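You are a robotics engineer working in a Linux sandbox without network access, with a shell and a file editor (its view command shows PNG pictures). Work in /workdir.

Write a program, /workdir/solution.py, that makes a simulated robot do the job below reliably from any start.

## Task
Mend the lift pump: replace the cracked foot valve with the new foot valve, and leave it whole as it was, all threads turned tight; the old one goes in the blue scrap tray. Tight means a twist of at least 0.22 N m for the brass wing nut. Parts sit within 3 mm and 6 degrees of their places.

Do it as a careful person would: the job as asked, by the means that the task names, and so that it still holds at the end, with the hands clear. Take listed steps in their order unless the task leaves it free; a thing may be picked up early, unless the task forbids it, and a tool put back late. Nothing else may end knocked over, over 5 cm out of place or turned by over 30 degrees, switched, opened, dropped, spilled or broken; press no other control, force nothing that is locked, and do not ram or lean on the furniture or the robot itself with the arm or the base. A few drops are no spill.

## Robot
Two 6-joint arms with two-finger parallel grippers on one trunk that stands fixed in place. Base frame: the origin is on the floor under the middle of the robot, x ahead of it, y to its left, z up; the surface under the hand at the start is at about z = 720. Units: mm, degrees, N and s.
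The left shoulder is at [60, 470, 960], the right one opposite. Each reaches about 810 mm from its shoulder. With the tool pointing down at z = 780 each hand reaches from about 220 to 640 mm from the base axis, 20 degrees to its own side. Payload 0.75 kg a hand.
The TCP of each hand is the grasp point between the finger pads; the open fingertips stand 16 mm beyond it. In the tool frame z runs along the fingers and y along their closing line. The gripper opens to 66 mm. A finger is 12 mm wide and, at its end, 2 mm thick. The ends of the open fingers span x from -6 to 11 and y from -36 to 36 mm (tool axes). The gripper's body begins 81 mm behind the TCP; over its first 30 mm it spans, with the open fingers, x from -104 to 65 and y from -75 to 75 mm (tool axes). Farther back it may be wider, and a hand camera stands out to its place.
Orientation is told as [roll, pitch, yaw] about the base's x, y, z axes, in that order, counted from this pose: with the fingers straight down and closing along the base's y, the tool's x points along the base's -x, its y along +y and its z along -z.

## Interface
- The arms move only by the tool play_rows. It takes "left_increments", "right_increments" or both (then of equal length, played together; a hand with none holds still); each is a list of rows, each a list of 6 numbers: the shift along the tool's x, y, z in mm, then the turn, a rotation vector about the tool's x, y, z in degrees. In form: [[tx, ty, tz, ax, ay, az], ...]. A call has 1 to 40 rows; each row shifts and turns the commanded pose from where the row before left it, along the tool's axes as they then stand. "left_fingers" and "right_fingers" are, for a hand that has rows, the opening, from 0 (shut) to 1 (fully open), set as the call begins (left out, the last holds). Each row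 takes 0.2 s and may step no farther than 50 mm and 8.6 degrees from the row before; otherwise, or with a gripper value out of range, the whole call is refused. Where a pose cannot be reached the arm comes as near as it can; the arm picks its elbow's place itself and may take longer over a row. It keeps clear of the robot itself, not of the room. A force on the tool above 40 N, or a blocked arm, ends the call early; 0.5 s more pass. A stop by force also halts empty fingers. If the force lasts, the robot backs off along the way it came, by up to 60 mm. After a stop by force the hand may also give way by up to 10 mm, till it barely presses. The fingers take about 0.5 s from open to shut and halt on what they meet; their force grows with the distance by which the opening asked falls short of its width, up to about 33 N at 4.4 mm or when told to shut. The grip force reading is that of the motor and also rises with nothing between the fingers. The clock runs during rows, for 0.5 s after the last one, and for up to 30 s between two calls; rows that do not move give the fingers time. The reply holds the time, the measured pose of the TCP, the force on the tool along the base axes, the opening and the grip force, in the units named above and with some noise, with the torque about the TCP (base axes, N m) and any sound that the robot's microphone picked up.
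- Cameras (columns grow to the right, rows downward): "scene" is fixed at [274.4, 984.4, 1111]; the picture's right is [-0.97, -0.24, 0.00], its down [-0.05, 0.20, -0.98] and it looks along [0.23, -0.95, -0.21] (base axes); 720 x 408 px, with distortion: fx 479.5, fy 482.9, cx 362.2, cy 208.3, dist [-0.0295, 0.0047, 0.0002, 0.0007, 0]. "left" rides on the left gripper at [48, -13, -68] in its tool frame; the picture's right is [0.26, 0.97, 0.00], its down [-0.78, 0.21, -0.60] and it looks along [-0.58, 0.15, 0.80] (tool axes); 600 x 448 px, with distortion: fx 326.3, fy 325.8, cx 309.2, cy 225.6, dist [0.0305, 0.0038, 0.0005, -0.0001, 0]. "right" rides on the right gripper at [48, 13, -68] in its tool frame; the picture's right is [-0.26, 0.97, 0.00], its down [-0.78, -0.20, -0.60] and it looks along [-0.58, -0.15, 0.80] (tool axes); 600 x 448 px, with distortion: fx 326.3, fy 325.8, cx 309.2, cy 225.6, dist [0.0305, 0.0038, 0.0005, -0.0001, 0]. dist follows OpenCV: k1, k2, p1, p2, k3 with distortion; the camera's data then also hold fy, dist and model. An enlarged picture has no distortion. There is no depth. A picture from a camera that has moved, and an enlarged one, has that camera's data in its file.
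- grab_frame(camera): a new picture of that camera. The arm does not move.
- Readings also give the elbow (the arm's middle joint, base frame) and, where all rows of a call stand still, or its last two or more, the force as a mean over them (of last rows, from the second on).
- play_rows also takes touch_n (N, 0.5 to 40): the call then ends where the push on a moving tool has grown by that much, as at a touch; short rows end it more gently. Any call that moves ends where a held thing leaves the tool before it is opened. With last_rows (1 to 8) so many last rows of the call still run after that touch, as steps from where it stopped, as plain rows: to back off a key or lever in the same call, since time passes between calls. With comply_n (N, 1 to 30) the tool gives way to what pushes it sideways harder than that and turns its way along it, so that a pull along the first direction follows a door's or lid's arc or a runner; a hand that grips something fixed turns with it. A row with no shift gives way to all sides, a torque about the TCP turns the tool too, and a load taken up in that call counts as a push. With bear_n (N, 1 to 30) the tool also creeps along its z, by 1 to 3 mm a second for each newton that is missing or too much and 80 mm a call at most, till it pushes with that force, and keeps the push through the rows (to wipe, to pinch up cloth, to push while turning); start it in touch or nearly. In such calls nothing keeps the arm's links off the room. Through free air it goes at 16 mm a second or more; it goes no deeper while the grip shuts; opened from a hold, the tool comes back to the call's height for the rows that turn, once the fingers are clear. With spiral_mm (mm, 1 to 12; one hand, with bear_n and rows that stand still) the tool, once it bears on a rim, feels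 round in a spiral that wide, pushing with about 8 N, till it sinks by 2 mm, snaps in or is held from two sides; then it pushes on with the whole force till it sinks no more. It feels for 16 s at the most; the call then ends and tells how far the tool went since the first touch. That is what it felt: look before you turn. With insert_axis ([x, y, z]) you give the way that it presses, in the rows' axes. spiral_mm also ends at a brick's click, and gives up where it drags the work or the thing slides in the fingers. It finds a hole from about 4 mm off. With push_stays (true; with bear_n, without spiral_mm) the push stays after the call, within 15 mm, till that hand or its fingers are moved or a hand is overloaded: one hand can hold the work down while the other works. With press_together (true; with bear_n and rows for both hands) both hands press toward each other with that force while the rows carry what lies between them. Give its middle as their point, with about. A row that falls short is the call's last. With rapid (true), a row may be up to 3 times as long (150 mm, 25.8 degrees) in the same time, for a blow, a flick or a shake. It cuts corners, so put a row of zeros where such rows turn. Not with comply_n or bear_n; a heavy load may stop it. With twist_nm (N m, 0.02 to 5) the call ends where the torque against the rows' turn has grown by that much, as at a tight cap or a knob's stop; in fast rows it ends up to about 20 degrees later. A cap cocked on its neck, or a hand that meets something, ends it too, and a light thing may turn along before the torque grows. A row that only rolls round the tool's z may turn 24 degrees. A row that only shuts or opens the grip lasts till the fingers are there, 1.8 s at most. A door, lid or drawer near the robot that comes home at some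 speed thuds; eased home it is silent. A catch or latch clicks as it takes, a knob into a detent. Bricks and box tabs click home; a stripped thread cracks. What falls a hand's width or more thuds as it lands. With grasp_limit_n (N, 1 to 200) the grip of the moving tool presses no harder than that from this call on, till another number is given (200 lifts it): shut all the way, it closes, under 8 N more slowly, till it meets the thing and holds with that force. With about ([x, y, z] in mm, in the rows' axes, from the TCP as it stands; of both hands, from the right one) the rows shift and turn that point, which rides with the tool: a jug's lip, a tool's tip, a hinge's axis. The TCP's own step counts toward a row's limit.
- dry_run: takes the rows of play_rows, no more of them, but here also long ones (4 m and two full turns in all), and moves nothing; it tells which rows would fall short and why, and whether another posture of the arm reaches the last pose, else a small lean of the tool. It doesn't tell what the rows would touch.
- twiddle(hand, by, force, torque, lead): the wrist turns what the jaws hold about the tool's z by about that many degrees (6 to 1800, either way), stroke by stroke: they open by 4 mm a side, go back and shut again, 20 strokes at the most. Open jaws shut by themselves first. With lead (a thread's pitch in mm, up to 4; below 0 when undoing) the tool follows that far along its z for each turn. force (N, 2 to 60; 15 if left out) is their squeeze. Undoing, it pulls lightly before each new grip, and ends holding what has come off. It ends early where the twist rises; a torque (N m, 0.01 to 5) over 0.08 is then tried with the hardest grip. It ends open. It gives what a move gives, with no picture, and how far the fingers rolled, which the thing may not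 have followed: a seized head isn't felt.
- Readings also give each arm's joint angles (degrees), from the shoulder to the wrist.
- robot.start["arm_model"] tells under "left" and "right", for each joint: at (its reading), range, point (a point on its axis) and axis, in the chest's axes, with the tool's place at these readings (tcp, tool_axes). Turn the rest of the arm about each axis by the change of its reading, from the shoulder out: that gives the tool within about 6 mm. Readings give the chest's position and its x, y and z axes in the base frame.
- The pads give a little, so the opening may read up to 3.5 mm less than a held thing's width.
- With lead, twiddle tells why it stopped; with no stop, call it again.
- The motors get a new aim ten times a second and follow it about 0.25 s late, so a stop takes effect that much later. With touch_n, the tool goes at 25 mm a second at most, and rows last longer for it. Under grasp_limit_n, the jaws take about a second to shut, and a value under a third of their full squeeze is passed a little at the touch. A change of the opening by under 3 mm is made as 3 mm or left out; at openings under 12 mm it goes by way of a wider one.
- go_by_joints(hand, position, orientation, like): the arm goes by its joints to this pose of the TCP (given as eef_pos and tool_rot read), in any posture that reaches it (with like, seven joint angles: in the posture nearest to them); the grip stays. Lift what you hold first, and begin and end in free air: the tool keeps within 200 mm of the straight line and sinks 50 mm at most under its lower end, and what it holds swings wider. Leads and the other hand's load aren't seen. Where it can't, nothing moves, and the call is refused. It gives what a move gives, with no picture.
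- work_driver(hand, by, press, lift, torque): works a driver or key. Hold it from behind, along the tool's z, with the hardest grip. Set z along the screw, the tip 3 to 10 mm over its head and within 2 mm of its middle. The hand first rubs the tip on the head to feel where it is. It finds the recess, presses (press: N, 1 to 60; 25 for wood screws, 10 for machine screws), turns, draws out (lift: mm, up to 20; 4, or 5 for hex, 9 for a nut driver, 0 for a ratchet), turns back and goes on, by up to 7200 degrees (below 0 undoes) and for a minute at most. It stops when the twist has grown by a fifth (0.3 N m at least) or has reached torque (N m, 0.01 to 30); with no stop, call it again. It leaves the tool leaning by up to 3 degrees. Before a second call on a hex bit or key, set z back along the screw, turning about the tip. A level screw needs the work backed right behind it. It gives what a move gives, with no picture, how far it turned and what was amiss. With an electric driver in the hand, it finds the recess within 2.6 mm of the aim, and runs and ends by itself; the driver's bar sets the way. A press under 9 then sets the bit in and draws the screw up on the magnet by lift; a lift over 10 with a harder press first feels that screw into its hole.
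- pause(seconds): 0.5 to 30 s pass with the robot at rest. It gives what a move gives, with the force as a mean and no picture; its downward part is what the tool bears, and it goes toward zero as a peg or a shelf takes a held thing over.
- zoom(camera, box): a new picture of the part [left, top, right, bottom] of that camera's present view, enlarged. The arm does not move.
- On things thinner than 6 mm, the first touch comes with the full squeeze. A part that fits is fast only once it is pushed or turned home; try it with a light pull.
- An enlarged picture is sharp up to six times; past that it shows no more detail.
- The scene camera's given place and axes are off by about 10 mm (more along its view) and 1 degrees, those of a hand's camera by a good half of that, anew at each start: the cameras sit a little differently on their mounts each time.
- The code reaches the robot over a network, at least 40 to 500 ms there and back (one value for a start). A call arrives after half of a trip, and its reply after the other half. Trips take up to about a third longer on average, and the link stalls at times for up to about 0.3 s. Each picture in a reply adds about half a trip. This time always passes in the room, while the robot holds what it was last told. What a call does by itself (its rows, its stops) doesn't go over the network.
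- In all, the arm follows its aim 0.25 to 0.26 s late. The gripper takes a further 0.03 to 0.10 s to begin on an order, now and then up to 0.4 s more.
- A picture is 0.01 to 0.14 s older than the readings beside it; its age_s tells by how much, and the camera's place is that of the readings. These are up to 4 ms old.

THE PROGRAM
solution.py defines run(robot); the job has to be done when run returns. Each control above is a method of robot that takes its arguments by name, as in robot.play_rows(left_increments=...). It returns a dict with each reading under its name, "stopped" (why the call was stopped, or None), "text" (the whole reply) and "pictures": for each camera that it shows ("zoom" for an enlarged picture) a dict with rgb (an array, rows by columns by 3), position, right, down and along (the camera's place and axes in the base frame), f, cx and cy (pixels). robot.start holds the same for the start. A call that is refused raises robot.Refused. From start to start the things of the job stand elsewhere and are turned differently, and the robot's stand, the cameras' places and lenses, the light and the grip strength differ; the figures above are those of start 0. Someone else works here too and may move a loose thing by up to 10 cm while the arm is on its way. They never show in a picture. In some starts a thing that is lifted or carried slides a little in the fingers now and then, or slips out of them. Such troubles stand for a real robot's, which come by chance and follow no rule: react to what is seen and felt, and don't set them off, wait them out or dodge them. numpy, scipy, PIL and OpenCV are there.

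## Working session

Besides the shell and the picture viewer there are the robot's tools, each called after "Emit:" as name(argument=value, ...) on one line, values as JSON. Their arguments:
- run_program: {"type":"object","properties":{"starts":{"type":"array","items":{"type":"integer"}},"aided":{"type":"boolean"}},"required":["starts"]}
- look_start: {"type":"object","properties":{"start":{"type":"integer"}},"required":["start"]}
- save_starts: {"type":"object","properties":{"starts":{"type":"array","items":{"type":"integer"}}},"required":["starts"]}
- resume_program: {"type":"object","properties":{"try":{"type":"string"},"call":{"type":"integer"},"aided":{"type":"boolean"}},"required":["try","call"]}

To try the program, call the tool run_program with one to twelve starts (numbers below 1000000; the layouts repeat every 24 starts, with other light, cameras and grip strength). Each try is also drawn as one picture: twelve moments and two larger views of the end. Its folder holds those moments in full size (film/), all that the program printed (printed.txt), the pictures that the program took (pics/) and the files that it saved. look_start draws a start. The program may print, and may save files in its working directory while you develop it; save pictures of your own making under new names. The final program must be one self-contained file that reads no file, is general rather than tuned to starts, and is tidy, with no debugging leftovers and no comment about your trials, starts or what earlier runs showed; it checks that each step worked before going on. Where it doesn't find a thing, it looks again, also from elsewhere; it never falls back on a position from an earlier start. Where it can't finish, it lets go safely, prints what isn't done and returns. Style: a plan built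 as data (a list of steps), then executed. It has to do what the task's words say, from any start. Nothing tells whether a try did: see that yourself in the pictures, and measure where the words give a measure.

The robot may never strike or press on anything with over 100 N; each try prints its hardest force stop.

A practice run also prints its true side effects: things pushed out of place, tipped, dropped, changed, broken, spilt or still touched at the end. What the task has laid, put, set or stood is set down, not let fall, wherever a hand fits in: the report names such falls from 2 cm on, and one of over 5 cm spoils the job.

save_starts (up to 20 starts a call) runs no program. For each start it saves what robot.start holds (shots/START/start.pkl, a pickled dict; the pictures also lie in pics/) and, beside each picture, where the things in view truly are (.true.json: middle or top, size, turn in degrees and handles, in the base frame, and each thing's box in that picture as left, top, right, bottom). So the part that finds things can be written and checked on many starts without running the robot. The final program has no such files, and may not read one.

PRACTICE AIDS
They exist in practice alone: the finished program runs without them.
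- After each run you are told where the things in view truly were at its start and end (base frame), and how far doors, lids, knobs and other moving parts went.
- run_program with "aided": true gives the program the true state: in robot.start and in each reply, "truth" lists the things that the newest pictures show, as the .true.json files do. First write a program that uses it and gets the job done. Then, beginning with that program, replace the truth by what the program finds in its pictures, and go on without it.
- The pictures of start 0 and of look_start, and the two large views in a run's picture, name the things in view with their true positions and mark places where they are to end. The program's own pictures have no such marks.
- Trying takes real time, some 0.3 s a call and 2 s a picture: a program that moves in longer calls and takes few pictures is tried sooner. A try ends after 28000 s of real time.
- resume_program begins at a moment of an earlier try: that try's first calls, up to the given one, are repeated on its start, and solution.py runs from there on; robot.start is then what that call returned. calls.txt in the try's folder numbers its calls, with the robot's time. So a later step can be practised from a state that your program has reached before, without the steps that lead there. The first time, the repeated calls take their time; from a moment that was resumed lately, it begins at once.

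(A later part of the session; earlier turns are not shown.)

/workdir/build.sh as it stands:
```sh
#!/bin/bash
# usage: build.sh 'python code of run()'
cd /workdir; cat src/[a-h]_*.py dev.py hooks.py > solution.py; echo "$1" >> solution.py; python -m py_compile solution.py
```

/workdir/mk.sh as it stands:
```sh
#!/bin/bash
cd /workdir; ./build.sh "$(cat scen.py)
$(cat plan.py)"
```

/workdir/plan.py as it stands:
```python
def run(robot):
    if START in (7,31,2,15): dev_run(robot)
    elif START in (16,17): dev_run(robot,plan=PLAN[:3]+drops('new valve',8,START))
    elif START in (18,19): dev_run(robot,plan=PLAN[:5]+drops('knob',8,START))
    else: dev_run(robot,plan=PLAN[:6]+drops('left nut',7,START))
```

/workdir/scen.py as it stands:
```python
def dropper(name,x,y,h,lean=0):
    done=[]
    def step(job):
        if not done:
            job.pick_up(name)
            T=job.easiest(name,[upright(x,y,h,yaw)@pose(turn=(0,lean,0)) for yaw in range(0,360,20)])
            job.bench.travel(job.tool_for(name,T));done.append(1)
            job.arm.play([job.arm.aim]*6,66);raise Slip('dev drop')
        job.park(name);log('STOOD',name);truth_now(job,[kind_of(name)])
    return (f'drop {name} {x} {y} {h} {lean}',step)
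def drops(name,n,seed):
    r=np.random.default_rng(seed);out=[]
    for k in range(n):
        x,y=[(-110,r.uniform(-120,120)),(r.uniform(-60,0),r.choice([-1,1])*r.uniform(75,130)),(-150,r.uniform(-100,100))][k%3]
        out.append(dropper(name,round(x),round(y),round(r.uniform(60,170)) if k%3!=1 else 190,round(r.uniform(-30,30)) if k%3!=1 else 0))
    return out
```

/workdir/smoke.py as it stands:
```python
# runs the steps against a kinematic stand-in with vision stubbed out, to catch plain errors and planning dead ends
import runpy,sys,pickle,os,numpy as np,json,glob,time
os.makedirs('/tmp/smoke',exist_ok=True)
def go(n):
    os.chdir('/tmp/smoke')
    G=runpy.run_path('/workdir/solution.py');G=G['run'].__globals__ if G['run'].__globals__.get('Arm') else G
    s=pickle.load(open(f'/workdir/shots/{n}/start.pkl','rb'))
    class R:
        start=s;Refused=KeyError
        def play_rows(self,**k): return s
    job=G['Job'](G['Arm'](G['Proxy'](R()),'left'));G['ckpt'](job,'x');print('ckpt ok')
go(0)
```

```bash
cd /workdir && ./mk.sh && python smoke.py; wc -l src/*.py
```

```text
ckpt ok
  180 src/a_geom.py
  106 src/b_model.py
  164 src/c_view.py
  110 src/d_find.py
  305 src/e_arm.py
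  175 src/f_bench.py
  392 src/g_hand.py
  430 src/h_job.py
 1862 total
```

```bash
cd /workdir && cat src/a_geom.py src/b_model.py src/c_view.py
```

```text
import re
from typing import NamedTuple

import cv2
import numpy as np
from scipy.spatial import ConvexHull
from scipy.spatial.transform import Rotation as Rot

# ---------------------------------------------------------------- poses (4 x 4; mm and degrees)

DOWN = np.diag([-1.0, 1.0, -1.0, 1.0])


def pose(shift=(0, 0, 0), turn=(0, 0, 0)):
    T = np.eye(4)
    T[:3, :3] = Rot.from_rotvec(turn, degrees=True).as_matrix()
    T[:3, 3] = shift
    return T


def nudge(x):
    return pose(x[:3], x[3:6])


def upright(x, y, z, yaw=0.0):
    return pose((x, y, z), (0, 0, yaw))


def inv(T):
    out = np.eye(4)
    out[:3, :3] = T[:3, :3].T
    out[:3, 3] = -T[:3, :3].T @ T[:3, 3]
    return out


def apply(T, points):
    return np.asarray(points, float) @ T[:3, :3].T + T[:3, 3]


def turn_of(T):
    return Rot.from_matrix(T[:3, :3]).as_rotvec(degrees=True)


def six(T):
    return np.r_[T[:3, 3], turn_of(T)]


def yaw_of(T):
    """Heading of the y axis, counted from the world's y; good for parts and for the tool."""
    return np.degrees(np.arctan2(-T[0, 1], T[1, 1]))


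def lean_of(T):
    return np.degrees(np.arccos(min(1.0, abs(T[2, 2]))))


def tilt_of(T):
    return np.degrees(np.arccos(np.clip(T[2, 2], -1, 1)))


def wrap(angle, period=360.0):
    return (angle + period / 2) % period - period / 2


def shifted(T, shift):
    return pose(shift) @ T


def raised(T, height):
    return shifted(T, (0, 0, height))


def gap(T, goal):
    return np.r_[goal[:3, 3] - T[:3, 3], turn_of(goal @ inv(T))]


def norm(v):
    return np.linalg.norm(v, axis=-1)


def ramp(x, low, high):
    return np.clip((x - low) / (high - low), 0, 1)


# ---------------------------------------------------------------- shapes

NONE, WOOD, GREEN, BRASS, RED, STEEL, LEATHER, BLUE, DARK, PAPER = range(10)


class Hull:
    """A convex lump of one paint. One painted NONE is a hole in the other lumps of its part."""

    def __init__(self, points, paint, traced=True):
        self.points, self.paint, self.traced = np.asarray(points, float), paint, traced
        hull = ConvexHull(self.points)
        planes, face = np.unique(np.round(hull.equations, 5) + 0.0, axis=0, return_inverse=True)
        self.normals, self.offsets = planes[:, :3], -planes[:, 3]
        self.middle = (self.points.min(0) + self.points.max(0)) / 2
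        self.radius = norm(self.points - self.middle).max()
        edges = np.array([(*np.delete(hull.simplices[i], k), face[i], face[j])
                          for i, near in enumerate(hull.neighbors) for k, j in enumerate(near) if j > i])
        bend = np.sum(self.normals[edges[:, 2]] * self.normals[edges[:, 3]], 1)
        self.edges, self.sharp = edges[bend < 0.99999], bend[bend < 0.99999] < 0.8

    def span(self, eye, rays):
        """Distances at which unit rays from the eye enter and leave."""
        enter, leave = np.full(len(rays), np.inf), np.full(len(rays), -np.inf)
        to = self.middle - eye
        near = np.nonzero(to @ to - (rays @ to) ** 2 < self.radius ** 2)[0]
        slope = rays[near] @ self.normals.T
        t = (self.offsets - self.normals @ eye) / np.where(np.abs(slope) < 1e-12, 1e-12, slope)
        enter[near] = np.where(slope < 0, t, 0).max(1, initial=0)
        leave[near] = np.where(slope >= 0, t, 1e9).min(1, initial=1e9)
        return enter, leave

    def distance(self, points):
        """How far, at the least, the nearest of the points lies outside."""
        near = points[norm(points - self.middle) < self.radius + 40]
        return (near @ self.normals.T - self.offsets).max(1).min(initial=40.0)

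    def outline(self, eye):
        """The edges that can show as lines from the eye, as pairs of point numbers."""
        front = (self.normals @ eye > self.offsets)[self.edges[:, 2:]]
        shown = (front[:, 0] != front[:, 1]) | (self.sharp & (front[:, 0] | (self.paint == NONE)))
        return self.edges[shown, :2]


def ring(r, z, at=(0, 0), n=48):
    a = np.arange(n) * 2 * np.pi / n
    r *= 2 / (1 + np.cos(np.pi / n))
    return np.c_[at[0] + r * np.cos(a), at[1] + r * np.sin(a), np.full(n, z)]


def turned(profile, paint, at=(0, 0), n=48, traced=True):
    return Hull(np.vstack([ring(r, z, at, n) for r, z in profile]), paint, traced)


def drum(r, z0, z1, paint, at=(0, 0), n=48, traced=True):
    return turned([(r, z0), (r, z1)], paint, at, n, traced)


def prism(corners, z0, z1, paint, traced=True):
    return Hull([(x, y, z) for x, y in corners for z in (z0, z1)], paint, traced)


def box(xs, ys, zs, paint=DARK, traced=True):
    return prism([(x, y) for x in xs for y in ys], *zs, paint, traced)


def rounded(half_x, half_y, r, z):
    return np.vstack([ring(r, z, (sx * (half_x - r), sy * (half_y - r)), 16) for sx in (1, -1) for sy in (1, -1)])


def pipe(a, b, r, paint, traced=True):
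    R = Rot.align_vectors([np.subtract(b, a)], [[0, 0, 1]])[0].as_matrix()
    return Hull(np.vstack([ring(r, 0, n=24) @ R.T + end for end in (a, b)]), paint, traced)


def skin(hulls):
    """Points a few mm apart along the edges of a shape."""
    points = np.vstack([np.linspace(a, b, 2 + int(norm(a - b) / 4))
                        for h in hulls if h.paint != NONE for a, b in h.points[h.edges[:, :2]]])
    return points[np.unique(np.round(points / 4), axis=0, return_index=True)[1]]


def cast(bodies, rays):
    """Depth, paint and body number of the first hit of each ray; bodies are (hulls, pose in the camera)."""
    depth, paint, who = np.full(len(rays), np.inf), np.zeros(len(rays), int), np.full(len(rays), -1)
    for i, (hulls, T) in enumerate(bodies):
        eye, local = inv(T)[:3, 3], rays @ T[:3, :3]
        holes = [h.span(eye, local) for h in hulls if h.paint == NONE]
        for h in hulls:
            if h.paint == NONE:
                continue
            enter, leave = h.span(eye, local)
            for hole_in, hole_out in holes + holes[-2::-1]:
                enter = np.where((hole_in <= enter + 0.05) & (enter < hole_out), hole_out, enter)
            hit = (enter < leave - 0.05) & (enter < depth)
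            depth[hit], paint[hit], who[hit] = enter[hit], h.paint, i
    return depth, paint, who


# ---------------------------------------------------------------- the pump's parts
# The world frame is the pump's: origin on the table under its axis, the spout toward -x, the tie rods on y.
# A part's own origin is the middle of its underside.

TABLE_Z = 720.0
ROD_Y, ROD_TOP, PLUNGER_STROKE = 52.0, 162.0, 59.0
PITCH, THREAD_TOP = 1.25, 159.4
PLATE, PLATE_TOP = np.array([65.0, 100.0]), 20.0
TRAY, TRAY_FLOOR = np.array([47.0, 62.0]), 4.0
SIDES = (1, -1)


def base_shape():
    """The wooden plate with its label, the foot with its inlet pipe, and the tie rods on their lugs."""
    plate = [(sx * (PLATE[0] - chamfer), sy * (PLATE[1] - chamfer), z) for sx in SIDES for sy in SIDES
             for chamfer, z in ((0, 0), (0, PLATE_TOP - 1.5), (1.5, PLATE_TOP))]
    lugs = [np.vstack([ring(9, z, (0, side * ROD_Y), 24) for z in (20, 32)]
                      + [(x, side * 28, z) for x in (-22, 22) for z in (20, 32)]) for side in SIDES]
    return [Hull(plate, WOOD), box((-63.3, -41), (-50.3, 10), (19, 20.1), PAPER),
            drum(38, 20, 48.5, GREEN), drum(29.5, 36, 48.5, NONE), pipe((35, 0, 30), (85, 0, 30), 7, BRASS, traced=False),
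            *[Hull(lug, GREEN, traced=False) for lug in lugs],
            *[turned([(3.9, 32), (3.9, ROD_TOP - 0.3), (3.6, ROD_TOP)], STEEL, (0, side * ROD_Y), 24) for side in SIDES]]


def valve_shape(disc, boss):
    return [drum(27, 0, 4, disc), turned([(11, 4), (11, 21.5), (9.5, 23)], boss, n=32)]


def barrel_shape():
    elbow = pose((-52.1, 0, 61.3))
    spout = [apply(elbow @ pose(turn=(0, -bend - 90, 0)), ring(7.85, on, (10.3, 0), 24))
             for bend, on in ((0, -26.1), (0, 0), (30, 0), (60, 0), (60, 14))]
    return [drum(28, 0, 100, GREEN), drum(23, 0, 100, NONE), pipe((-26, 0, 71.6), (-32.5, 0, 71.6), 9.2, GREEN),
            *[Hull(np.vstack(pair), GREEN) for pair in zip(spout, spout[1:])]]


def head_shape():
    web = [(-8.3, -ROD_Y), (8.3, -ROD_Y), (26.7, 0), (8.3, ROD_Y), (-8.3, ROD_Y), (-26.7, 0)]
    return [drum(28.8, 0, 12, GREEN), *[drum(12.9, 0, 12, GREEN, (0, side * ROD_Y), 32) for side in SIDES],
            prism(web, 0, 12, GREEN), drum(12.9, 12, 24, BRASS, n=32), drum(5.7, 0, 24, NONE, n=24),
            *[drum(4.5, 0, 12, NONE, (0, side * ROD_Y), 24) for side in SIDES]]


def nut_shape():
    wing = [(8, 2), (8, 12), (12.4, 25), (19.6, 25), (22, 17.8), (18.1, 10), (12, 2)]
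    return [drum(9.45, 0, 12.9, BRASS, n=32), drum(4.2, 0, 12.9, NONE, n=24),
            *[Hull([(x, side * y, z) for x in (-2.2, 2.2) for y, z in wing], BRASS) for side in SIDES]]


def tray_shape():
    return [Hull(np.vstack([rounded(*TRAY, 11, 0), *(rounded(*TRAY + 3, 14, z) for z in (4, 28))]), BLUE),
            Hull(np.vstack([rounded(*TRAY, 11, z) for z in (TRAY_FLOOR, 28)]), NONE)]


SHAPES = {
    "base": base_shape(),
    "old valve": valve_shape(DARK, GREEN),
    "new valve": valve_shape(LEATHER, BRASS),
    "barrel": barrel_shape(),
    "plunger": [drum(22.5, 0, 22, LEATHER), turned([(5, 22), (5, 129.5), (3.5, 131)], STEEL, n=24)],
    "head": head_shape(),
    "left nut": nut_shape(),
    "right nut": nut_shape(),
    "knob": [drum(11.9, 0, 16, RED), turned([(11.9, 16), (17.9, 19.5), (17.9, 31.2), (10.6, 37)], RED)],
    "tray": tray_shape(),
}
SKINS = {name: skin(hulls) for name, hulls in SHAPES.items()}
BOUNDS = {name: box(*zip(points.min(0), points.max(0))) for name, points in SKINS.items()}
SEATS = {"base": np.eye(4), "old valve": upright(0, 0, 36), "new valve": upright(0, 0, 36), "barrel": upright(0, 0, 40),
         "plunger": upright(0, 0, 59), "head": upright(0, 0, 140), "left nut": upright(0, ROD_Y, 152),
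         "right nut": upright(0, -ROD_Y, 152), "knob": upright(0, 0, 174)}

# The fingertips stand 16 mm beyond the TCP, and their middle lies a little toward the camera.
TIP = np.array([3.5, 0.0, 16.0])
FULL_OPENING = 66.0


def finger_shape(side):
    def section(up):
        return [(x, side * y, 16 - up) for x in (-1.44 - 0.37 * up, 8.46 + 0.2 * up)
                for y in (-0.2 + 0.1 * up, 1.6 + 0.43 * up)]
    knuckle = [(14 + 15 * np.cos(a), side * y, -47 + 15 * np.sin(a))
               for a in np.arange(12) * np.pi / 6 for y in (8, 25)]
    return [Hull(section(0) + section(48), DARK),
            Hull(knuckle + section(48) + [(-30, side * 8, -55), (-30, side * 28, -55)], DARK, traced=False),
            box((-16, 21), (side * 8, side * 28), (-75, -58), traced=False)]


FINGERS = {side: finger_shape(side) for side in SIDES}


def hand_shape(camera_side):
    """The hand behind its fingers: rail, motor, wrist, a bracket with its housing, and the camera on its stalk."""
    return [box((-19, 20), (-76, 76), (-98, -73)), box((-36, 18), (-19, 19), (-130, -86)), box((-40, 22), (-32, 32), (-200, -126)),
            Hull([(x, y, z) for x, z in ((-36, -86), (-72, -113), (-72, -135), (-36, -135)) for y in (-17, 17)], DARK),
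            Hull([(x, y, z) for x, z in ((-68, -113), (-106, -94), (-122, -118), (-80, -138)) for y in (-25, 25)], DARK),
            box((20, 66), (3 * camera_side, 23 * camera_side), (-97, -74))]


HANDS = {"left": hand_shape(-1), "right": hand_shape(1)}


def finger_bodies(mount, opening):
    return [(FINGERS[s], inv(mount) @ pose((0, s * opening / 2, 0))) for s in SIDES]


# ---------------------------------------------------------------- pictures

def paint_maps(image):
    """How much each pixel looks like each paint, after taking out the colour cast."""
    log, light = np.log(image + 6), image.mean(2)
    rg, gb = log[..., 0] - log[..., 1], log[..., 1] - log[..., 2]
    pale = (light > np.percentile(light, 60)) & (np.abs(rg) < 0.35) & (np.abs(gb) < 0.35)
    if pale.sum() > 200:
        rg, gb = rg - np.median(rg[pale]), gb - np.median(gb[pale])
    light = light / np.percentile(light, 85)
    grey = ramp(np.hypot(rg, gb), 0.3, 0.16)
    maps = np.zeros((10, *light.shape), np.float32)
    maps[GREEN] = ramp(rg, -0.12, -0.35) * ramp(gb, -0.12, 0.02)
    maps[BLUE] = ramp(gb, -0.15, -0.4) * ramp(rg, -0.05, -0.25)
    maps[RED] = ramp(rg - gb, 0.3, 0.6) * ramp(rg, 0.25, 0.6)
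    maps[BRASS] = ramp(gb, 0.2, 0.5) * ramp(gb - rg, 0.1, 0.35) * ramp(rg, -0.1, 0.05)
    maps[WOOD] = ramp(rg, 0.12, 0.35) * ramp(rg - gb, 0.6, 0.35) * ramp(rg - gb, -0.3, -0.1)
    maps[LEATHER] = ramp(rg, 0.12, 0.3) * ramp(gb, 0.12, 0.35)
    maps[DARK] = grey * ramp(light, 0.55, 0.4)
    maps[PAPER] = grey * ramp(light, 0.4, 0.6)
    maps[STEEL] = 0.3 * grey
    maps[NONE] = 0.4 * grey * ramp(light, 0.45, 0.7)
    return maps


class View:
    """A picture without distortion, its paint maps and the camera pose that came with it."""

    def __init__(self, picture):
        self.focal = np.array([picture["f"], picture.get("fy", picture["f"])], float)
        self.centre = np.array([picture["cx"], picture["cy"]], float)
        self.rgb = np.ascontiguousarray(picture["rgb"])
        self.size = np.array(self.rgb.shape[1::-1])
        if picture.get("dist") is not None:
            K = np.vstack([np.c_[np.diag(self.focal), self.centre], [0, 0, 1]])
            grid = cv2.initUndistortRectifyMap(K, np.array(picture["dist"], float), None, K,
                                               self.rgb.shape[1::-1], cv2.CV_32FC1)
            self.rgb = cv2.remap(self.rgb, *grid, cv2.INTER_CUBIC, borderMode=cv2.BORDER_REPLICATE)
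        axes = np.array([picture["right"], picture["down"], picture["along"]], float).T
        self.given = pose(picture["position"], Rot.from_matrix(axes).as_rotvec(degrees=True))
        self.image = cv2.GaussianBlur(self.rgb.astype(np.float32), (0, 0), 0.6)
        self.maps = paint_maps(self.image)

    def project(self, points):
        return points[..., :2] / np.maximum(points[..., 2:], 1) * self.focal + self.centre

    def rays(self, pixels):
        rays = np.c_[(pixels - self.centre) / self.focal, np.ones(len(pixels))]
        return rays / norm(rays)[:, None]

    def inside(self, pixels, margin=5):
        return np.all((pixels > margin) & (pixels < self.size - 1 - margin), -1)


def sample(image, pixels):
    pixels = pixels.astype(np.float32)
    return cv2.remap(image, pixels[..., 0], pixels[..., 1], cv2.INTER_LINEAR, borderMode=cv2.BORDER_REPLICATE)


class Outline:
    """Points along the lines where the first `traced` bodies should show a change of paint."""

    def __init__(self, view, bodies, traced, spacing=4.0):
        found = [np.zeros((0, 7))]
        for i, (hulls, T) in enumerate(bodies[:traced]):
            eye = inv(T)[:3, 3]
            for h in hulls:
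                if not h.traced:
                    continue
                a, b = h.points[h.outline(eye).T]
                length = norm(view.project(apply(T, a)) - view.project(apply(T, b))).clip(1e-6, 1500) / spacing
                run = np.r_[0, np.cumsum(length)]
                at = np.arange(0.5, run[-1])
                k = np.searchsorted(run, at) - 1
                along = (b - a)[k]
                found.append(np.c_[a[k] + along * ((at - run[k]) / length[k])[:, None],
                                   along / norm(along)[:, None], np.full(len(k), i)])
        found = np.vstack(found)
        self.points, self.who = found[:, :3], found[:, 6].astype(int)
        seen = self.placed(bodies)
        pixels = view.project(seen)
        across = (view.project(self.placed(bodies, 0.1 * found[:, 3:6])) - pixels)[:, ::-1] * [1, -1]
        across /= norm(across)[:, None] + 1e-9
        k = np.nonzero((seen[:, 2] > 15) & view.inside(pixels))[0]
        probes = np.vstack([pixels[k] + d * across[k] for d in (0, -0.4, 0.4, -2, 2)])
        depth, paint, _ = (a.reshape(5, -1) for a in cast(bodies, view.rays(probes)))
        far = norm(seen[k])
        clear = ((depth[0] > far - 0.6) & (depth[1:3].min(0) < far + 4)
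                 & (paint[1] != paint[2]) & (paint[1] == paint[3]) & (paint[2] == paint[4]))
        k = k[clear]
        self.points, self.who, self.pixels, self.across = self.points[k], self.who[k], pixels[k], across[k]
        self.before, self.after = paint[1][clear], paint[2][clear]
        self.view, self.targets, self.matched = view, self.pixels, np.zeros(len(k), bool)

    def placed(self, bodies, offset=0.0):
        T = np.array([T for _, T in bodies])[self.who]
        return np.einsum("nij,nj->ni", T[:, :3, :3], self.points + offset) + T[:, :3, 3]

    def match(self, reach):
        """Seeks, across each line, the place where the picture shows the expected change."""
        t = np.arange(-reach - 3, reach + 3.01, 0.5)
        path = self.pixels[:, None] + t[None, :, None] * self.across[:, None]
        likeness = np.zeros(path.shape[:2], np.float32)
        for paint in set(self.before) | set(self.after):
            sign = (self.before == paint) * 1.0 - (self.after == paint)
            likeness += sign[:, None] * sample(self.view.maps[paint], path)
        n = len(t) - 12
        change = sum(likeness[:, 6 - j:6 - j + n] - likeness[:, 6 + j:6 + j + n] for j in range(2, 7)) / 5
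        colour = sample(self.view.image, path)
        step = norm(colour[:, 7:7 + n] - colour[:, 5:5 + n])
        peak = np.zeros(step.shape, bool)
        peak[:, 1:-1] = (step[:, 1:-1] >= step[:, :-2]) & (step[:, 1:-1] > step[:, 2:])
        merit = peak * change.clip(0, 1) * np.sqrt(step) * np.exp(-0.5 * (t[6:-6] / reach) ** 2)
        i, j = np.arange(len(step)), merit.argmax(1).clip(1, n - 2)
        left, top, right = step[i, j - 1], step[i, j], step[i, j + 1]
        offset = t[6 + j] + 0.25 * np.clip((left - right) / np.minimum(left - 2 * top + right, -1e-3), -1, 1)
        self.targets = self.pixels + offset[:, None] * self.across
        self.matched = peak[i, j] & (change[i, j] > 0.25) & (top > 4)

    def misses(self, bodies):
        return np.sum((self.view.project(self.placed(bodies)) - self.targets) * self.across, 1)


class Fit:
    """Moves bodies till their outlines lie on the picture's.

    place(x) gives the bodies for the unknowns x, which are scaled so that each is 0 +- 1 beforehand.
    """

    def __init__(self, view, place, traced, x, reaches):
        self.x, self.cov = np.array(x, float), np.eye(len(x))
        for reach in reaches:
            self.outline = line = Outline(view, place(self.x), traced, 4.0 if reach < 10 else 6.0)
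            if len(line.who) < 8:
                break
            line.match(reach)
            miss = line.misses(place(self.x))
            J = np.array([line.misses(place(self.x + d)) - miss for d in np.eye(len(x)) * 1e-3]).T * 1e3
            move = np.zeros(len(x))
            for scale in reach * np.array([0.6, 0.45, 0.35, 0.25]):
                weight = line.matched / (1 + ((miss + J @ move) / scale) ** 2) / max(1.5, scale) ** 2
                self.cov = np.linalg.inv(J.T @ (J * weight[:, None]) + np.eye(len(x)))
                move = -self.cov @ (J.T @ (weight * miss) + self.x)
            self.x = self.x + move
        self.bodies = place(self.x)
        self.hits = line.matched & (np.abs(line.misses(self.bodies)) < 1.3)

    def count(self, bodies=None):
        """How many points of these bodies were looked for, and how many were found."""
        own = np.ones(len(self.hits), bool) if bodies is None else np.isin(self.outline.who, bodies)
        return int(own.sum()), int(self.hits[own].sum())

    def share(self, bodies=None):
        sought, found = self.count(bodies)
        return found / (sought + 5)

    def merit(self, bodies=None):
        sought, found = self.count(bodies)
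        return found - 0.6 * (sought - found)

    def shows(self, bodies=None):
        return self.count(bodies)[1] >= 15 and self.share(bodies) > 0.45
```

```bash
cd /workdir && cat src/d_find.py src/e_arm.py
```

```text
# ---------------------------------------------------------------- finding things in a picture

def dots(r, z, paint, weight, n=8):
    return [(*point, paint, weight / n) for point in ring(r, z, n=n)]


# Where, about a thing's axis, its paints should (+) and should not (-) show, however it is turned.
MARKS = {
    "pump": [*(d for z in (50, 80, 110, 140) for d in dots(12, z, GREEN, 0.25, 4)), *dots(6, 197, RED, 0.6, 4),
             *dots(56, 20, WOOD, 0.7, 12), *dots(130, 90, GREEN, -0.7), *dots(130, 0, WOOD, -0.4)],
    "barrel": [*dots(20, 112, GREEN, 0.6), *dots(10, 50, GREEN, 0.4), *dots(90, 112, GREEN, -1)],
    "new valve": [*dots(4, 20, BRASS, 0.5), *dots(16, 10, LEATHER, 0.7), *dots(16, 10, WOOD, -0.3),
                  *dots(42, 4, LEATHER, -1, 12), *dots(42, 4, WOOD, 0.7, 12)],
    "old valve": [*dots(4, 20, GREEN, 0.5), *dots(16, 10, DARK, 0.7), *dots(42, 4, DARK, -1, 12)],
    "nut": [*dots(6, 9, BRASS, 1), *dots(22, 4, LEATHER, -0.6, 12), *dots(22, 4, WOOD, 0.5, 12), *dots(34, 9, BRASS, -1, 12)],
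    "knob": [*dots(8, 22, RED, 1), *dots(38, 22, RED, -1, 12)],
    "tray": [*dots(20, 15, BLUE, 0.4), *dots(42, 15, BLUE, 0.6), *dots(100, 15, BLUE, -1, 12)],
}

# How a loose part can rest: the headings worth trying when it stands, and its tilts and spins when it has fallen.
HEADINGS = {"barrel": range(0, 360, 30), "valve": [0], "nut": range(0, 180, 30), "knob": [0], "tray": range(0, 180, 30)}
FALLS = {"knob": [(73, 0), (90, 0), (180, 0)], "valve": [(133, 0), (180, 0)],
         "nut": [(90, 19), (90, -19), (121, 0), (180, 0)]}


def kind_of(name):
    return name.split()[-1]


def middle_of(name, T):
    return apply(T, (0, 0, BOUNDS[name].middle[2]))


def resting(name, T, place):
    """A part's pose, shifted so that its middle is over a place and its lowest point is at that height."""
    return shifted(T, np.subtract(place, (*middle_of(name, T)[:2], apply(T, SKINS[name])[:, 2].min())))


def rests(name, place):
    """Poses that a part may have at a place."""
    kind = kind_of(name)
    turns = [upright(0, 0, 0, heading) @ pose(turn=(0, tilt, 0)) @ upright(0, 0, 0, spin)
             for tilt, spin in [(0, 0), *FALLS.get(kind, ())]
             for heading in (range(0, 360, 36) if tilt % 180 else HEADINGS[kind])]
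    return [resting(name, T, place) for T in turns]


def stands(T):
    return tilt_of(T) < 25


def spots(view, camera, marks, middle, reach, step, shown=1.0):
    """The three places on the table, best first, where the colours of the shown pixels suit the marks."""
    run = np.arange(-reach, reach + 1, step)
    x, y = np.meshgrid(middle[0] + run, middle[1] + run)
    seen = apply(inv(camera), np.stack([x, y, 0 * x], -1))
    score, maps = np.zeros(x.shape, np.float32), view.maps * shown
    for *offset, paint, weight in marks:
        pixels = view.project(seen + np.array(offset) @ camera[:3, :3]).clip(-9, 2000)
        score += weight * sample(maps[paint], pixels) * view.inside(pixels, 0)
    score = cv2.GaussianBlur(score, (0, 0), 1.0)
    peaks = np.argwhere((score >= cv2.dilate(score, np.ones((9, 9)))) & (score > 0.2))
    return [(x[i, j], y[i, j]) for i, j in sorted(peaks, key=lambda p: -score[p[0], p[1]])[:3]]


def narrowing(view, distance, error):
    """How far, round by round, to seek edges that are at first off by about this many mm."""
    first = float(np.clip(error * view.focal[0] / distance, 4, 40))
    return [*np.geomspace(first, 2.5, 2 + int(np.log(first / 2.5) / 0.4)), 2]


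def find_mount(views, nominal):
    """Where the camera sits on the hand, and how surely, from the fingers' outline at several openings."""
    mount, root = nominal, np.diag([5, 5, 9, 0.45, 0.45, 0.45])
    starts = [np.array([x, 0, z, 0, 0, 0]) for x in (0, -1.3, 1.3) for z in (0, -1.2, 1.2)]
    for view, opening in views:
        def place(x):
            return finger_bodies(mount @ nudge(root @ x), opening)

        fit = max((Fit(view, place, 2, x, narrowing(view, 80, 9)) for x in starts), key=lambda f: f.count()[1])
        if fit.share() > 0.6:
            mount, root, starts = mount @ nudge(root @ fit.x), root @ np.linalg.cholesky(fit.cov), starts[:1]
    return (mount, root @ root.T) if len(starts) == 1 else None


WHOLE_PUMP = ["base", "barrel", "head", "knob"]


def find_pump(view, camera, doubt, middle, reach, yaws):
    """The best fit of the whole pump to a picture whose camera is off by about `doubt`, or None."""
    best, spread = None, np.r_[doubt, 15, 15, 15]
    for x0, y0 in spots(view, camera, MARKS["pump"], middle, reach, 6):
        reaches = narrowing(view, norm(camera[:3, 3] - (x0, y0, 80)), 24)
        for yaw in yaws:
            def pump(x, start=upright(x0, y0, 0, yaw)):
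                return start @ upright(*(x * spread)[6:8], 0, x[8] * spread[8])

            def place(x):
                T = inv(camera @ nudge(x[:6] * spread[:6])) @ pump(x)
                return [(SHAPES[name], T @ SEATS[name]) for name in WHOLE_PUMP]

            fit = Fit(view, place, len(WHOLE_PUMP), np.zeros(9), reaches)
            fit.pump, fit.camera = pump(fit.x), camera @ nudge(fit.x[:6] * spread[:6])
            if fit.count()[1] > 50 and (best is None or fit.share() > best.share()):
                best = fit
        if best and best.share() > 0.6:
            break
    return best if best and best.share() > 0.45 else None


# ---------------------------------------------------------------- the arm

class Trouble(Exception):
    """Something did not work."""


class Slip(Trouble):
    """A part has left the fingers."""


class Cramped(Trouble):
    """The hand has no room for its usual grasp."""


class Chain:
    """The arm's six joints as the robot describes them; the last counts to the left, seen from over the tool."""
    USED = [0, 1, 3, 4, 5, 6]

    def __init__(self, start, hand):
        model, chest = start["arm_model"][hand], np.array(start["chest position"], float)
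        self.tool = pose(model["tcp"] + chest, Rot.from_matrix(np.array(model["tool_axes"]).T).as_rotvec(degrees=True))
        self.points, self.axes = np.array(model["point"])[self.USED] + chest, np.array(model["axis"])[self.USED]
        self.signs = np.r_[np.ones(5), -np.sign(self.axes[5] @ self.tool[:3, 2])]
        self.zero, self.ranges = np.array(model["at"])[self.USED] * self.signs, np.array(model["range"])[self.USED]
        self.points[5], self.axes[5] = self.tool[:3, 3], -self.tool[:3, 2]
        self.axes /= norm(self.axes)[:, None]

    def forward(self, q):
        """The tool's pose and how it moves with each joint, per degree."""
        T, points, axes = np.eye(4), [], []
        turns = Rot.from_rotvec(self.axes * (q - self.zero)[:, None], degrees=True).as_matrix()
        for point, axis, R in zip(self.points, self.axes, turns):
            points.append(apply(T, point))
            axes.append(T[:3, :3] @ axis)
            joint = np.eye(4)
            joint[:3, :3], joint[:3, 3] = R, point - R @ point
            T = T @ joint
        T = T @ self.tool
        return T, np.vstack([np.radians(np.cross(axes, T[:3, 3] - points)).T, np.transpose(axes)])

    def inverse(self, goal, q):
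        for _ in range(20):
            T, J = self.forward(q)
            step = np.linalg.solve(J.T @ J + 1e-4 * np.eye(6), J.T @ gap(T, goal))
            q = q + step / max(1.0, np.abs(step).max() / 20)
            if np.abs(step).max() < 1e-2:
                break
        return q


class Calibration:
    """A Kalman filter for where the hand and its camera truly are, given the joint readings."""
    STAND, ZEROS, SAG, MOUNT, LOCAL = slice(0, 6), slice(6, 11), slice(11, 14), slice(14, 20), slice(20, 26)
    LOCAL_SPREAD = np.array([0.6, 0.6, 0.6, 0.2, 0.2, 0.2])

    def __init__(self, chain, origin, mount, mount_cov):
        self.chain, self.stand0, self.mount0 = chain, inv(origin), mount
        self.x = np.zeros(26)
        self.cov = np.diag(np.r_[25, 25, 4, 0.3, 0.3, 6, 1, 1.5, 2.5, 2.5, 2.5, 0.4, 0.4, 0.4,
                                 np.zeros(6), self.LOCAL_SPREAD] ** 2)
        self.cov[self.MOUNT, self.MOUNT] = mount_cov
        self.last_q = None

    def stand(self, x=None):
        """The robot's base frame in the world."""
        return nudge((self.x if x is None else x)[self.STAND]) @ self.stand0

    def mount(self, x=None):
        """The camera on the hand."""
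        return self.mount0 @ nudge((self.x if x is None else x)[self.MOUNT])

    def tool(self, q, x=None):
        x = self.x if x is None else x
        lever = self.chain.forward(q)[1][2, [1, 2, 4]] / 8
        bent = q + np.r_[0, x[self.ZEROS]]
        bent[[1, 2, 4]] += x[self.SAG] * lever
        return self.stand(x) @ self.chain.forward(bent)[0] @ nudge(x[self.LOCAL])

    def camera(self, q, x=None):
        return self.tool(q, x) @ self.mount(x)

    def joints(self, goal, q):
        """The readings at which the tool will truly be at the goal."""
        for _ in range(3):
            q = self.chain.inverse(self.chain.forward(q)[0] @ inv(self.tool(q)) @ goal, q)
        return q

    def expect(self, q):
        """The camera's pose at these readings, and a root of its covariance."""
        kept = 0.0 if self.last_q is None else np.exp(-0.05 - np.abs(q - self.last_q).max() / 25)
        fade = np.r_[np.ones(20), np.full(6, kept)]
        self.x, self.cov, self.last_q = self.x * fade, self.cov * np.outer(fade, fade), q
        self.cov[self.LOCAL, self.LOCAL] += np.diag(self.LOCAL_SPREAD ** 2) * (1 - kept ** 2)
        camera = self.camera(q)
        self.slopes = np.array([six(inv(camera) @ self.camera(q, self.x + d)) for d in np.eye(26) * 1e-3]).T * 1e3
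        self.root = np.linalg.cholesky(self.slopes @ self.cov @ self.slopes.T)
        return camera, self.root

    def learn(self, x, cov):
        """Takes in what a picture said of the pose last expected, in units of that root."""
        gain = self.cov @ np.linalg.solve(self.root, self.slopes).T
        self.x = self.x + gain @ x
        self.cov = self.cov - gain @ (np.eye(6) - cov) @ gain.T


class Arm:
    """Moves one arm to true poses.

    Each joint is a spring that sticks within a band. Its aim is the wanted reading, plus its droop, plus the
    band in the way it goes, plus the stretch that makes the tool push up or down with the wanted force.
    """
    BAND = np.array([0.33, 0.72, 0.5, 0.12, 0.2, 0.3])
    DROOP = np.array([0.0, -0.75, 0.4, 0.0, -0.45, 0.0])
    STIFFNESS = np.array([43.0, 265.0, 227.0, 20.0, 37.0, 22.0])  # N m a radian
    WRIST, REACH, ROLL = np.array([0.0, 0.0, -200.0]), 592.0, 171.0

    def __init__(self, robot, hand):
        self.robot, self.hand = robot, hand
        self.chain = Chain(robot.start, hand)
        self.heard = []
        self.read(robot.start)
        self.aim, self.droop, self.way, self.load = self.q.copy(), self.DROOP.copy(), np.zeros(6), 0.0
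        self.given_mount = inv(self.chain.forward(self.q)[0]) @ View(robot.start["pictures"][hand]).given
        self.calibration = Calibration(self.chain, upright(0, 0, TABLE_Z), self.given_mount, np.eye(6))

    def read(self, reply):
        self.reply = reply
        self.heard += re.findall(r"heard: (.*)", reply["text"])
        T = np.eye(4)
        T[:3, :3] = Rot.from_euler("xyz", self.reading("tool_rot"), degrees=True).as_matrix()
        T = shifted(T @ DOWN, self.reading("eef_pos"))
        q = self.reading("joint angles")[Chain.USED] * self.chain.signs
        there, J = self.chain.forward(q)
        weight = np.array([0.5, 0.5, 0.5, 0.7, 0.7, 0.7])
        self.q = q + np.linalg.lstsq(np.vstack([J * weight[:, None], np.eye(6)]),
                                     np.r_[gap(there, T) * weight, np.zeros(6)], rcond=None)[0]

    def reading(self, name):
        return np.array(self.reply[f"{self.hand}_{name}"], float)

    @property
    def opening(self):
        return float(self.reading("grip_width"))

    @property
    def tool(self):
        return self.calibration.tool(self.q)

    @property
    def shoulder(self):
        return apply(self.calibration.stand(), self.chain.points[1])

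    def picture(self):
        """A new view of the hand's camera, and the joint readings that go with it."""
        view = View(self.robot.grab_frame(camera=self.hand)["pictures"][self.hand])
        return view, self.chain.inverse(view.given @ inv(self.given_mount), self.q)

    def stretch(self, goal):
        return norm(apply(goal, self.WRIST) - self.shoulder)

    def azimuth(self, point):
        to = np.asarray(point)[:2] - self.shoulder[:2]
        return np.degrees(np.arctan2(to[1], to[0]))

    def roll_at(self, goal):
        """About what the last joint reads at a pose."""
        bias = self.calibration.x[Calibration.ZEROS][-1]
        return wrap(yaw_of(goal) - self.azimuth(apply(goal, self.WRIST)) - bias)

    def spare_travel(self, goal):
        """How many degrees the joints keep from their ends at a pose."""
        q = self.calibration.joints(goal, np.r_[self.q[:3], 0, 80, self.roll_at(goal)])
        return min((q - self.chain.ranges[:, 0]).min(), (self.chain.ranges[:, 1] - q).min(), q[4] - 15)

    def within_reach(self, goal):
        """The pose, leant outward about the fingertips by as much as the arm needs to reach it."""
        pivot = upright(*apply(goal, TIP), self.azimuth(goal[:3, 3]))
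        for _ in range(90):
            if self.stretch(goal) <= self.REACH:
                return goal
            goal = pivot @ pose(turn=(0, -0.5, 0)) @ inv(pivot) @ goal
        raise Trouble("a place is out of reach")

    def play(self, aims, opening=None, **options):
        """Plays rows through these joint aims. Gives why it stopped, if it did."""
        if opening is not None:
            options[f"{self.hand}_fingers"] = float(np.clip(opening / FULL_OPENING, 0, 1))
        last, steps = self.aim, []
        for aim in aims:
            whole = six(inv(self.chain.forward(last)[0]) @ self.chain.forward(aim)[0])
            only_roll = np.abs(aim - last)[:5].max() < 1e-9
            rows = abs(aim - last)[5] / 23 if only_roll else max(norm(whole[:3]) / 45, norm(whole[3:]) / 8)
            steps += list(np.linspace(last, aim, max(1, int(np.ceil(rows))) + 1)[1:])
            last = aim
        poses = [self.chain.forward(q)[0] for q in [self.aim] + steps]
        rows = [np.round(six(inv(a) @ b), 5).tolist() for a, b in zip(poses, poses[1:])]
        for first in range(0, len(rows), 40):
            self.read(self.robot.play_rows(**{f"{self.hand}_increments": rows[first:first + 40]}, **options))
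            self.aim = steps[min(first + 40, len(steps)) - 1]
            if self.reply["stopped"]:
                self.aim, self.way = self.q.copy(), np.zeros(6)
                if "left the tool" in self.reply["stopped"]:
                    raise Slip("a part slipped out of the fingers")
                return self.reply["stopped"]
        return None

    def line(self, start, goal, speed):
        """Poses a row apart on the straight way between two, easing in and out."""
        shift = goal[:3, 3] - start[:3, 3]
        spin = wrap(yaw_of(goal) - yaw_of(start))
        spin += 360 * np.round((self.roll_at(goal) - self.roll_at(start) - spin) / 360)
        tilt = turn_of(upright(0, 0, 0, -spin) @ goal @ inv(start))
        n = int(np.ceil(max(norm(shift) / (speed * 0.2), abs(spin) / 7.5, norm(tilt) / 3, 1e-3) * 1.3))
        t = np.arange(1, n + 1) / n
        for s in t - 0.3 * np.sin(2 * np.pi * t) / (2 * np.pi):
            between = upright(0, 0, 0, spin * s) @ pose(turn=tilt * s) @ start
            between[:3, 3] = start[:3, 3] + shift * s
            yield self.within_reach(between)

    def path(self, goals, speed):
        """Joint readings along straight lines through the goals."""
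        path = [self.q]
        for start, goal in zip([self.tool, *goals], goals):
            for between in self.line(start, goal, speed):
                path.append(self.calibration.joints(between, path[-1]))
        return path[1:]

    def offset(self, q, lift=0.0):
        """What to add to the readings q to hold them against the droop, the load and this further force."""
        return self.droop + (self.load + lift) * self.chain.forward(q)[1][2] * 3.283 / self.STIFFNESS

    def follow(self, path, opening=None, learn=0.0, **options):
        """Plays a path of readings. In free air it may learn how far the joints hang back."""
        aims, anchor, run = [], self.q.copy(), np.zeros(6)
        for before, q, after in zip([self.q] + path, path, path[1:] + path[-1:]):
            going = np.abs(after - anchor) > 0.1
            way = np.where(going, np.sign(after - anchor), self.way)
            anchor, run = np.where(going, q, anchor), np.where(way == self.way, run, 0) + np.abs(q - before)
            self.way = way
            aims.append(q + self.offset(q) + way * self.BAND)
        stopped = self.play(aims + aims[-1:], opening, **options)
        if not stopped:
            self.droop += learn * (run > 0.5) * (path[-1] - self.q)
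        return stopped

    def move(self, *goals, speed=150.0, opening=None):
        """Goes through the goals in free air."""
        stopped = self.follow(self.path(goals, speed), opening, learn=0.5)
        if stopped:
            raise Trouble(f"the arm was stopped: {stopped}")
        if norm(self.tool[:3, 3] - self.within_reach(goals[-1])[:3, 3]) > 15:
            raise Trouble("the arm did not get to where it was sent")

    def feel(self, *goals, speed=30.0):
        """Goes through the goals as far as what it touches lets it."""
        return self.follow(self.path(goals, speed))

    def settle(self, goal, within=0.7, tries=3):
        """Comes down on a goal in free air, all joints running, till the readings agree with it."""
        for _ in range(tries):
            off = gap(self.tool, goal)
            if norm(off[:2]) < within and abs(off[2]) < 2 and norm(off[3:]) < 0.8:
                return
            q = self.calibration.joints(goal, self.q)
            back = self.calibration.joints(raised(goal, 15), q) - q
            back = np.where(back < 0, -1, 1) * np.maximum(np.abs(back), 0.8)
            start = [self.q + (q + back - self.q) * s for s in (0.5, 1)]
            stopped = self.follow(start + [q + back * s for s in (1, 0.85, 0.6, 0.35, 0.15, 0.04, 0)], learn=0.85)
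            if stopped:
                raise Trouble(f"the arm was stopped: {stopped}")

    def rub(self, radius):
        """Goes round in a widening spiral and comes back to the middle."""
        tool, turns = self.tool, np.arange(1, 25) / 8
        reach = radius * np.minimum(0.25 + turns / 2.5, (3 - turns) * 2).clip(0, 1)
        goals = [shifted(tool, (r * np.cos(a), r * np.sin(a), 0)) for r, a in zip(reach, 2 * np.pi * turns)]
        self.follow([self.calibration.joints(goal, self.q) for goal in goals])

    def bear(self, lift, rows=3):
        """Pulls up (or, below zero, pushes down) with this force from where the tool stands."""
        push = self.chain.forward(self.q)[1][2]
        self.way = np.where(np.abs(push) > 1.5, np.sign(lift * push), 0.0)
        aim = self.q + self.offset(self.q, lift) + self.way * self.BAND
        return self.play([*np.linspace(self.aim, aim, rows + 1)[1:], aim])

    def seek(self, force):
        """Has the robot feel round for the hole under the held part. The stop at the end makes the aim known again."""
        down = -self.chain.forward(self.aim)[0][2, :3]
        if not self.play([self.aim] * 2, bear_n=force, spiral_mm=4, insert_axis=down.tolist()):
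            deeper = self.chain.inverse(raised(self.chain.forward(self.aim)[0], -30), self.aim)
            self.play([*np.linspace(self.aim, deeper, 21)[1:]], touch_n=1.5)

    def relax(self):
        self.bear(0.0, 1)

    def roll(self, angle, step=23.0, **options):
        """Turns the last joint alone; above zero is to the left, seen from above."""
        n, self.way[5] = int(np.ceil(abs(angle) / step)), np.sign(angle)
        return self.play([self.aim + np.eye(6)[5] * angle * k / n for k in range(1, n + 1)], **options)

    def grip(self, opening, **options):
        self.play([self.aim] * 3, opening, **options)
        return self.opening
```

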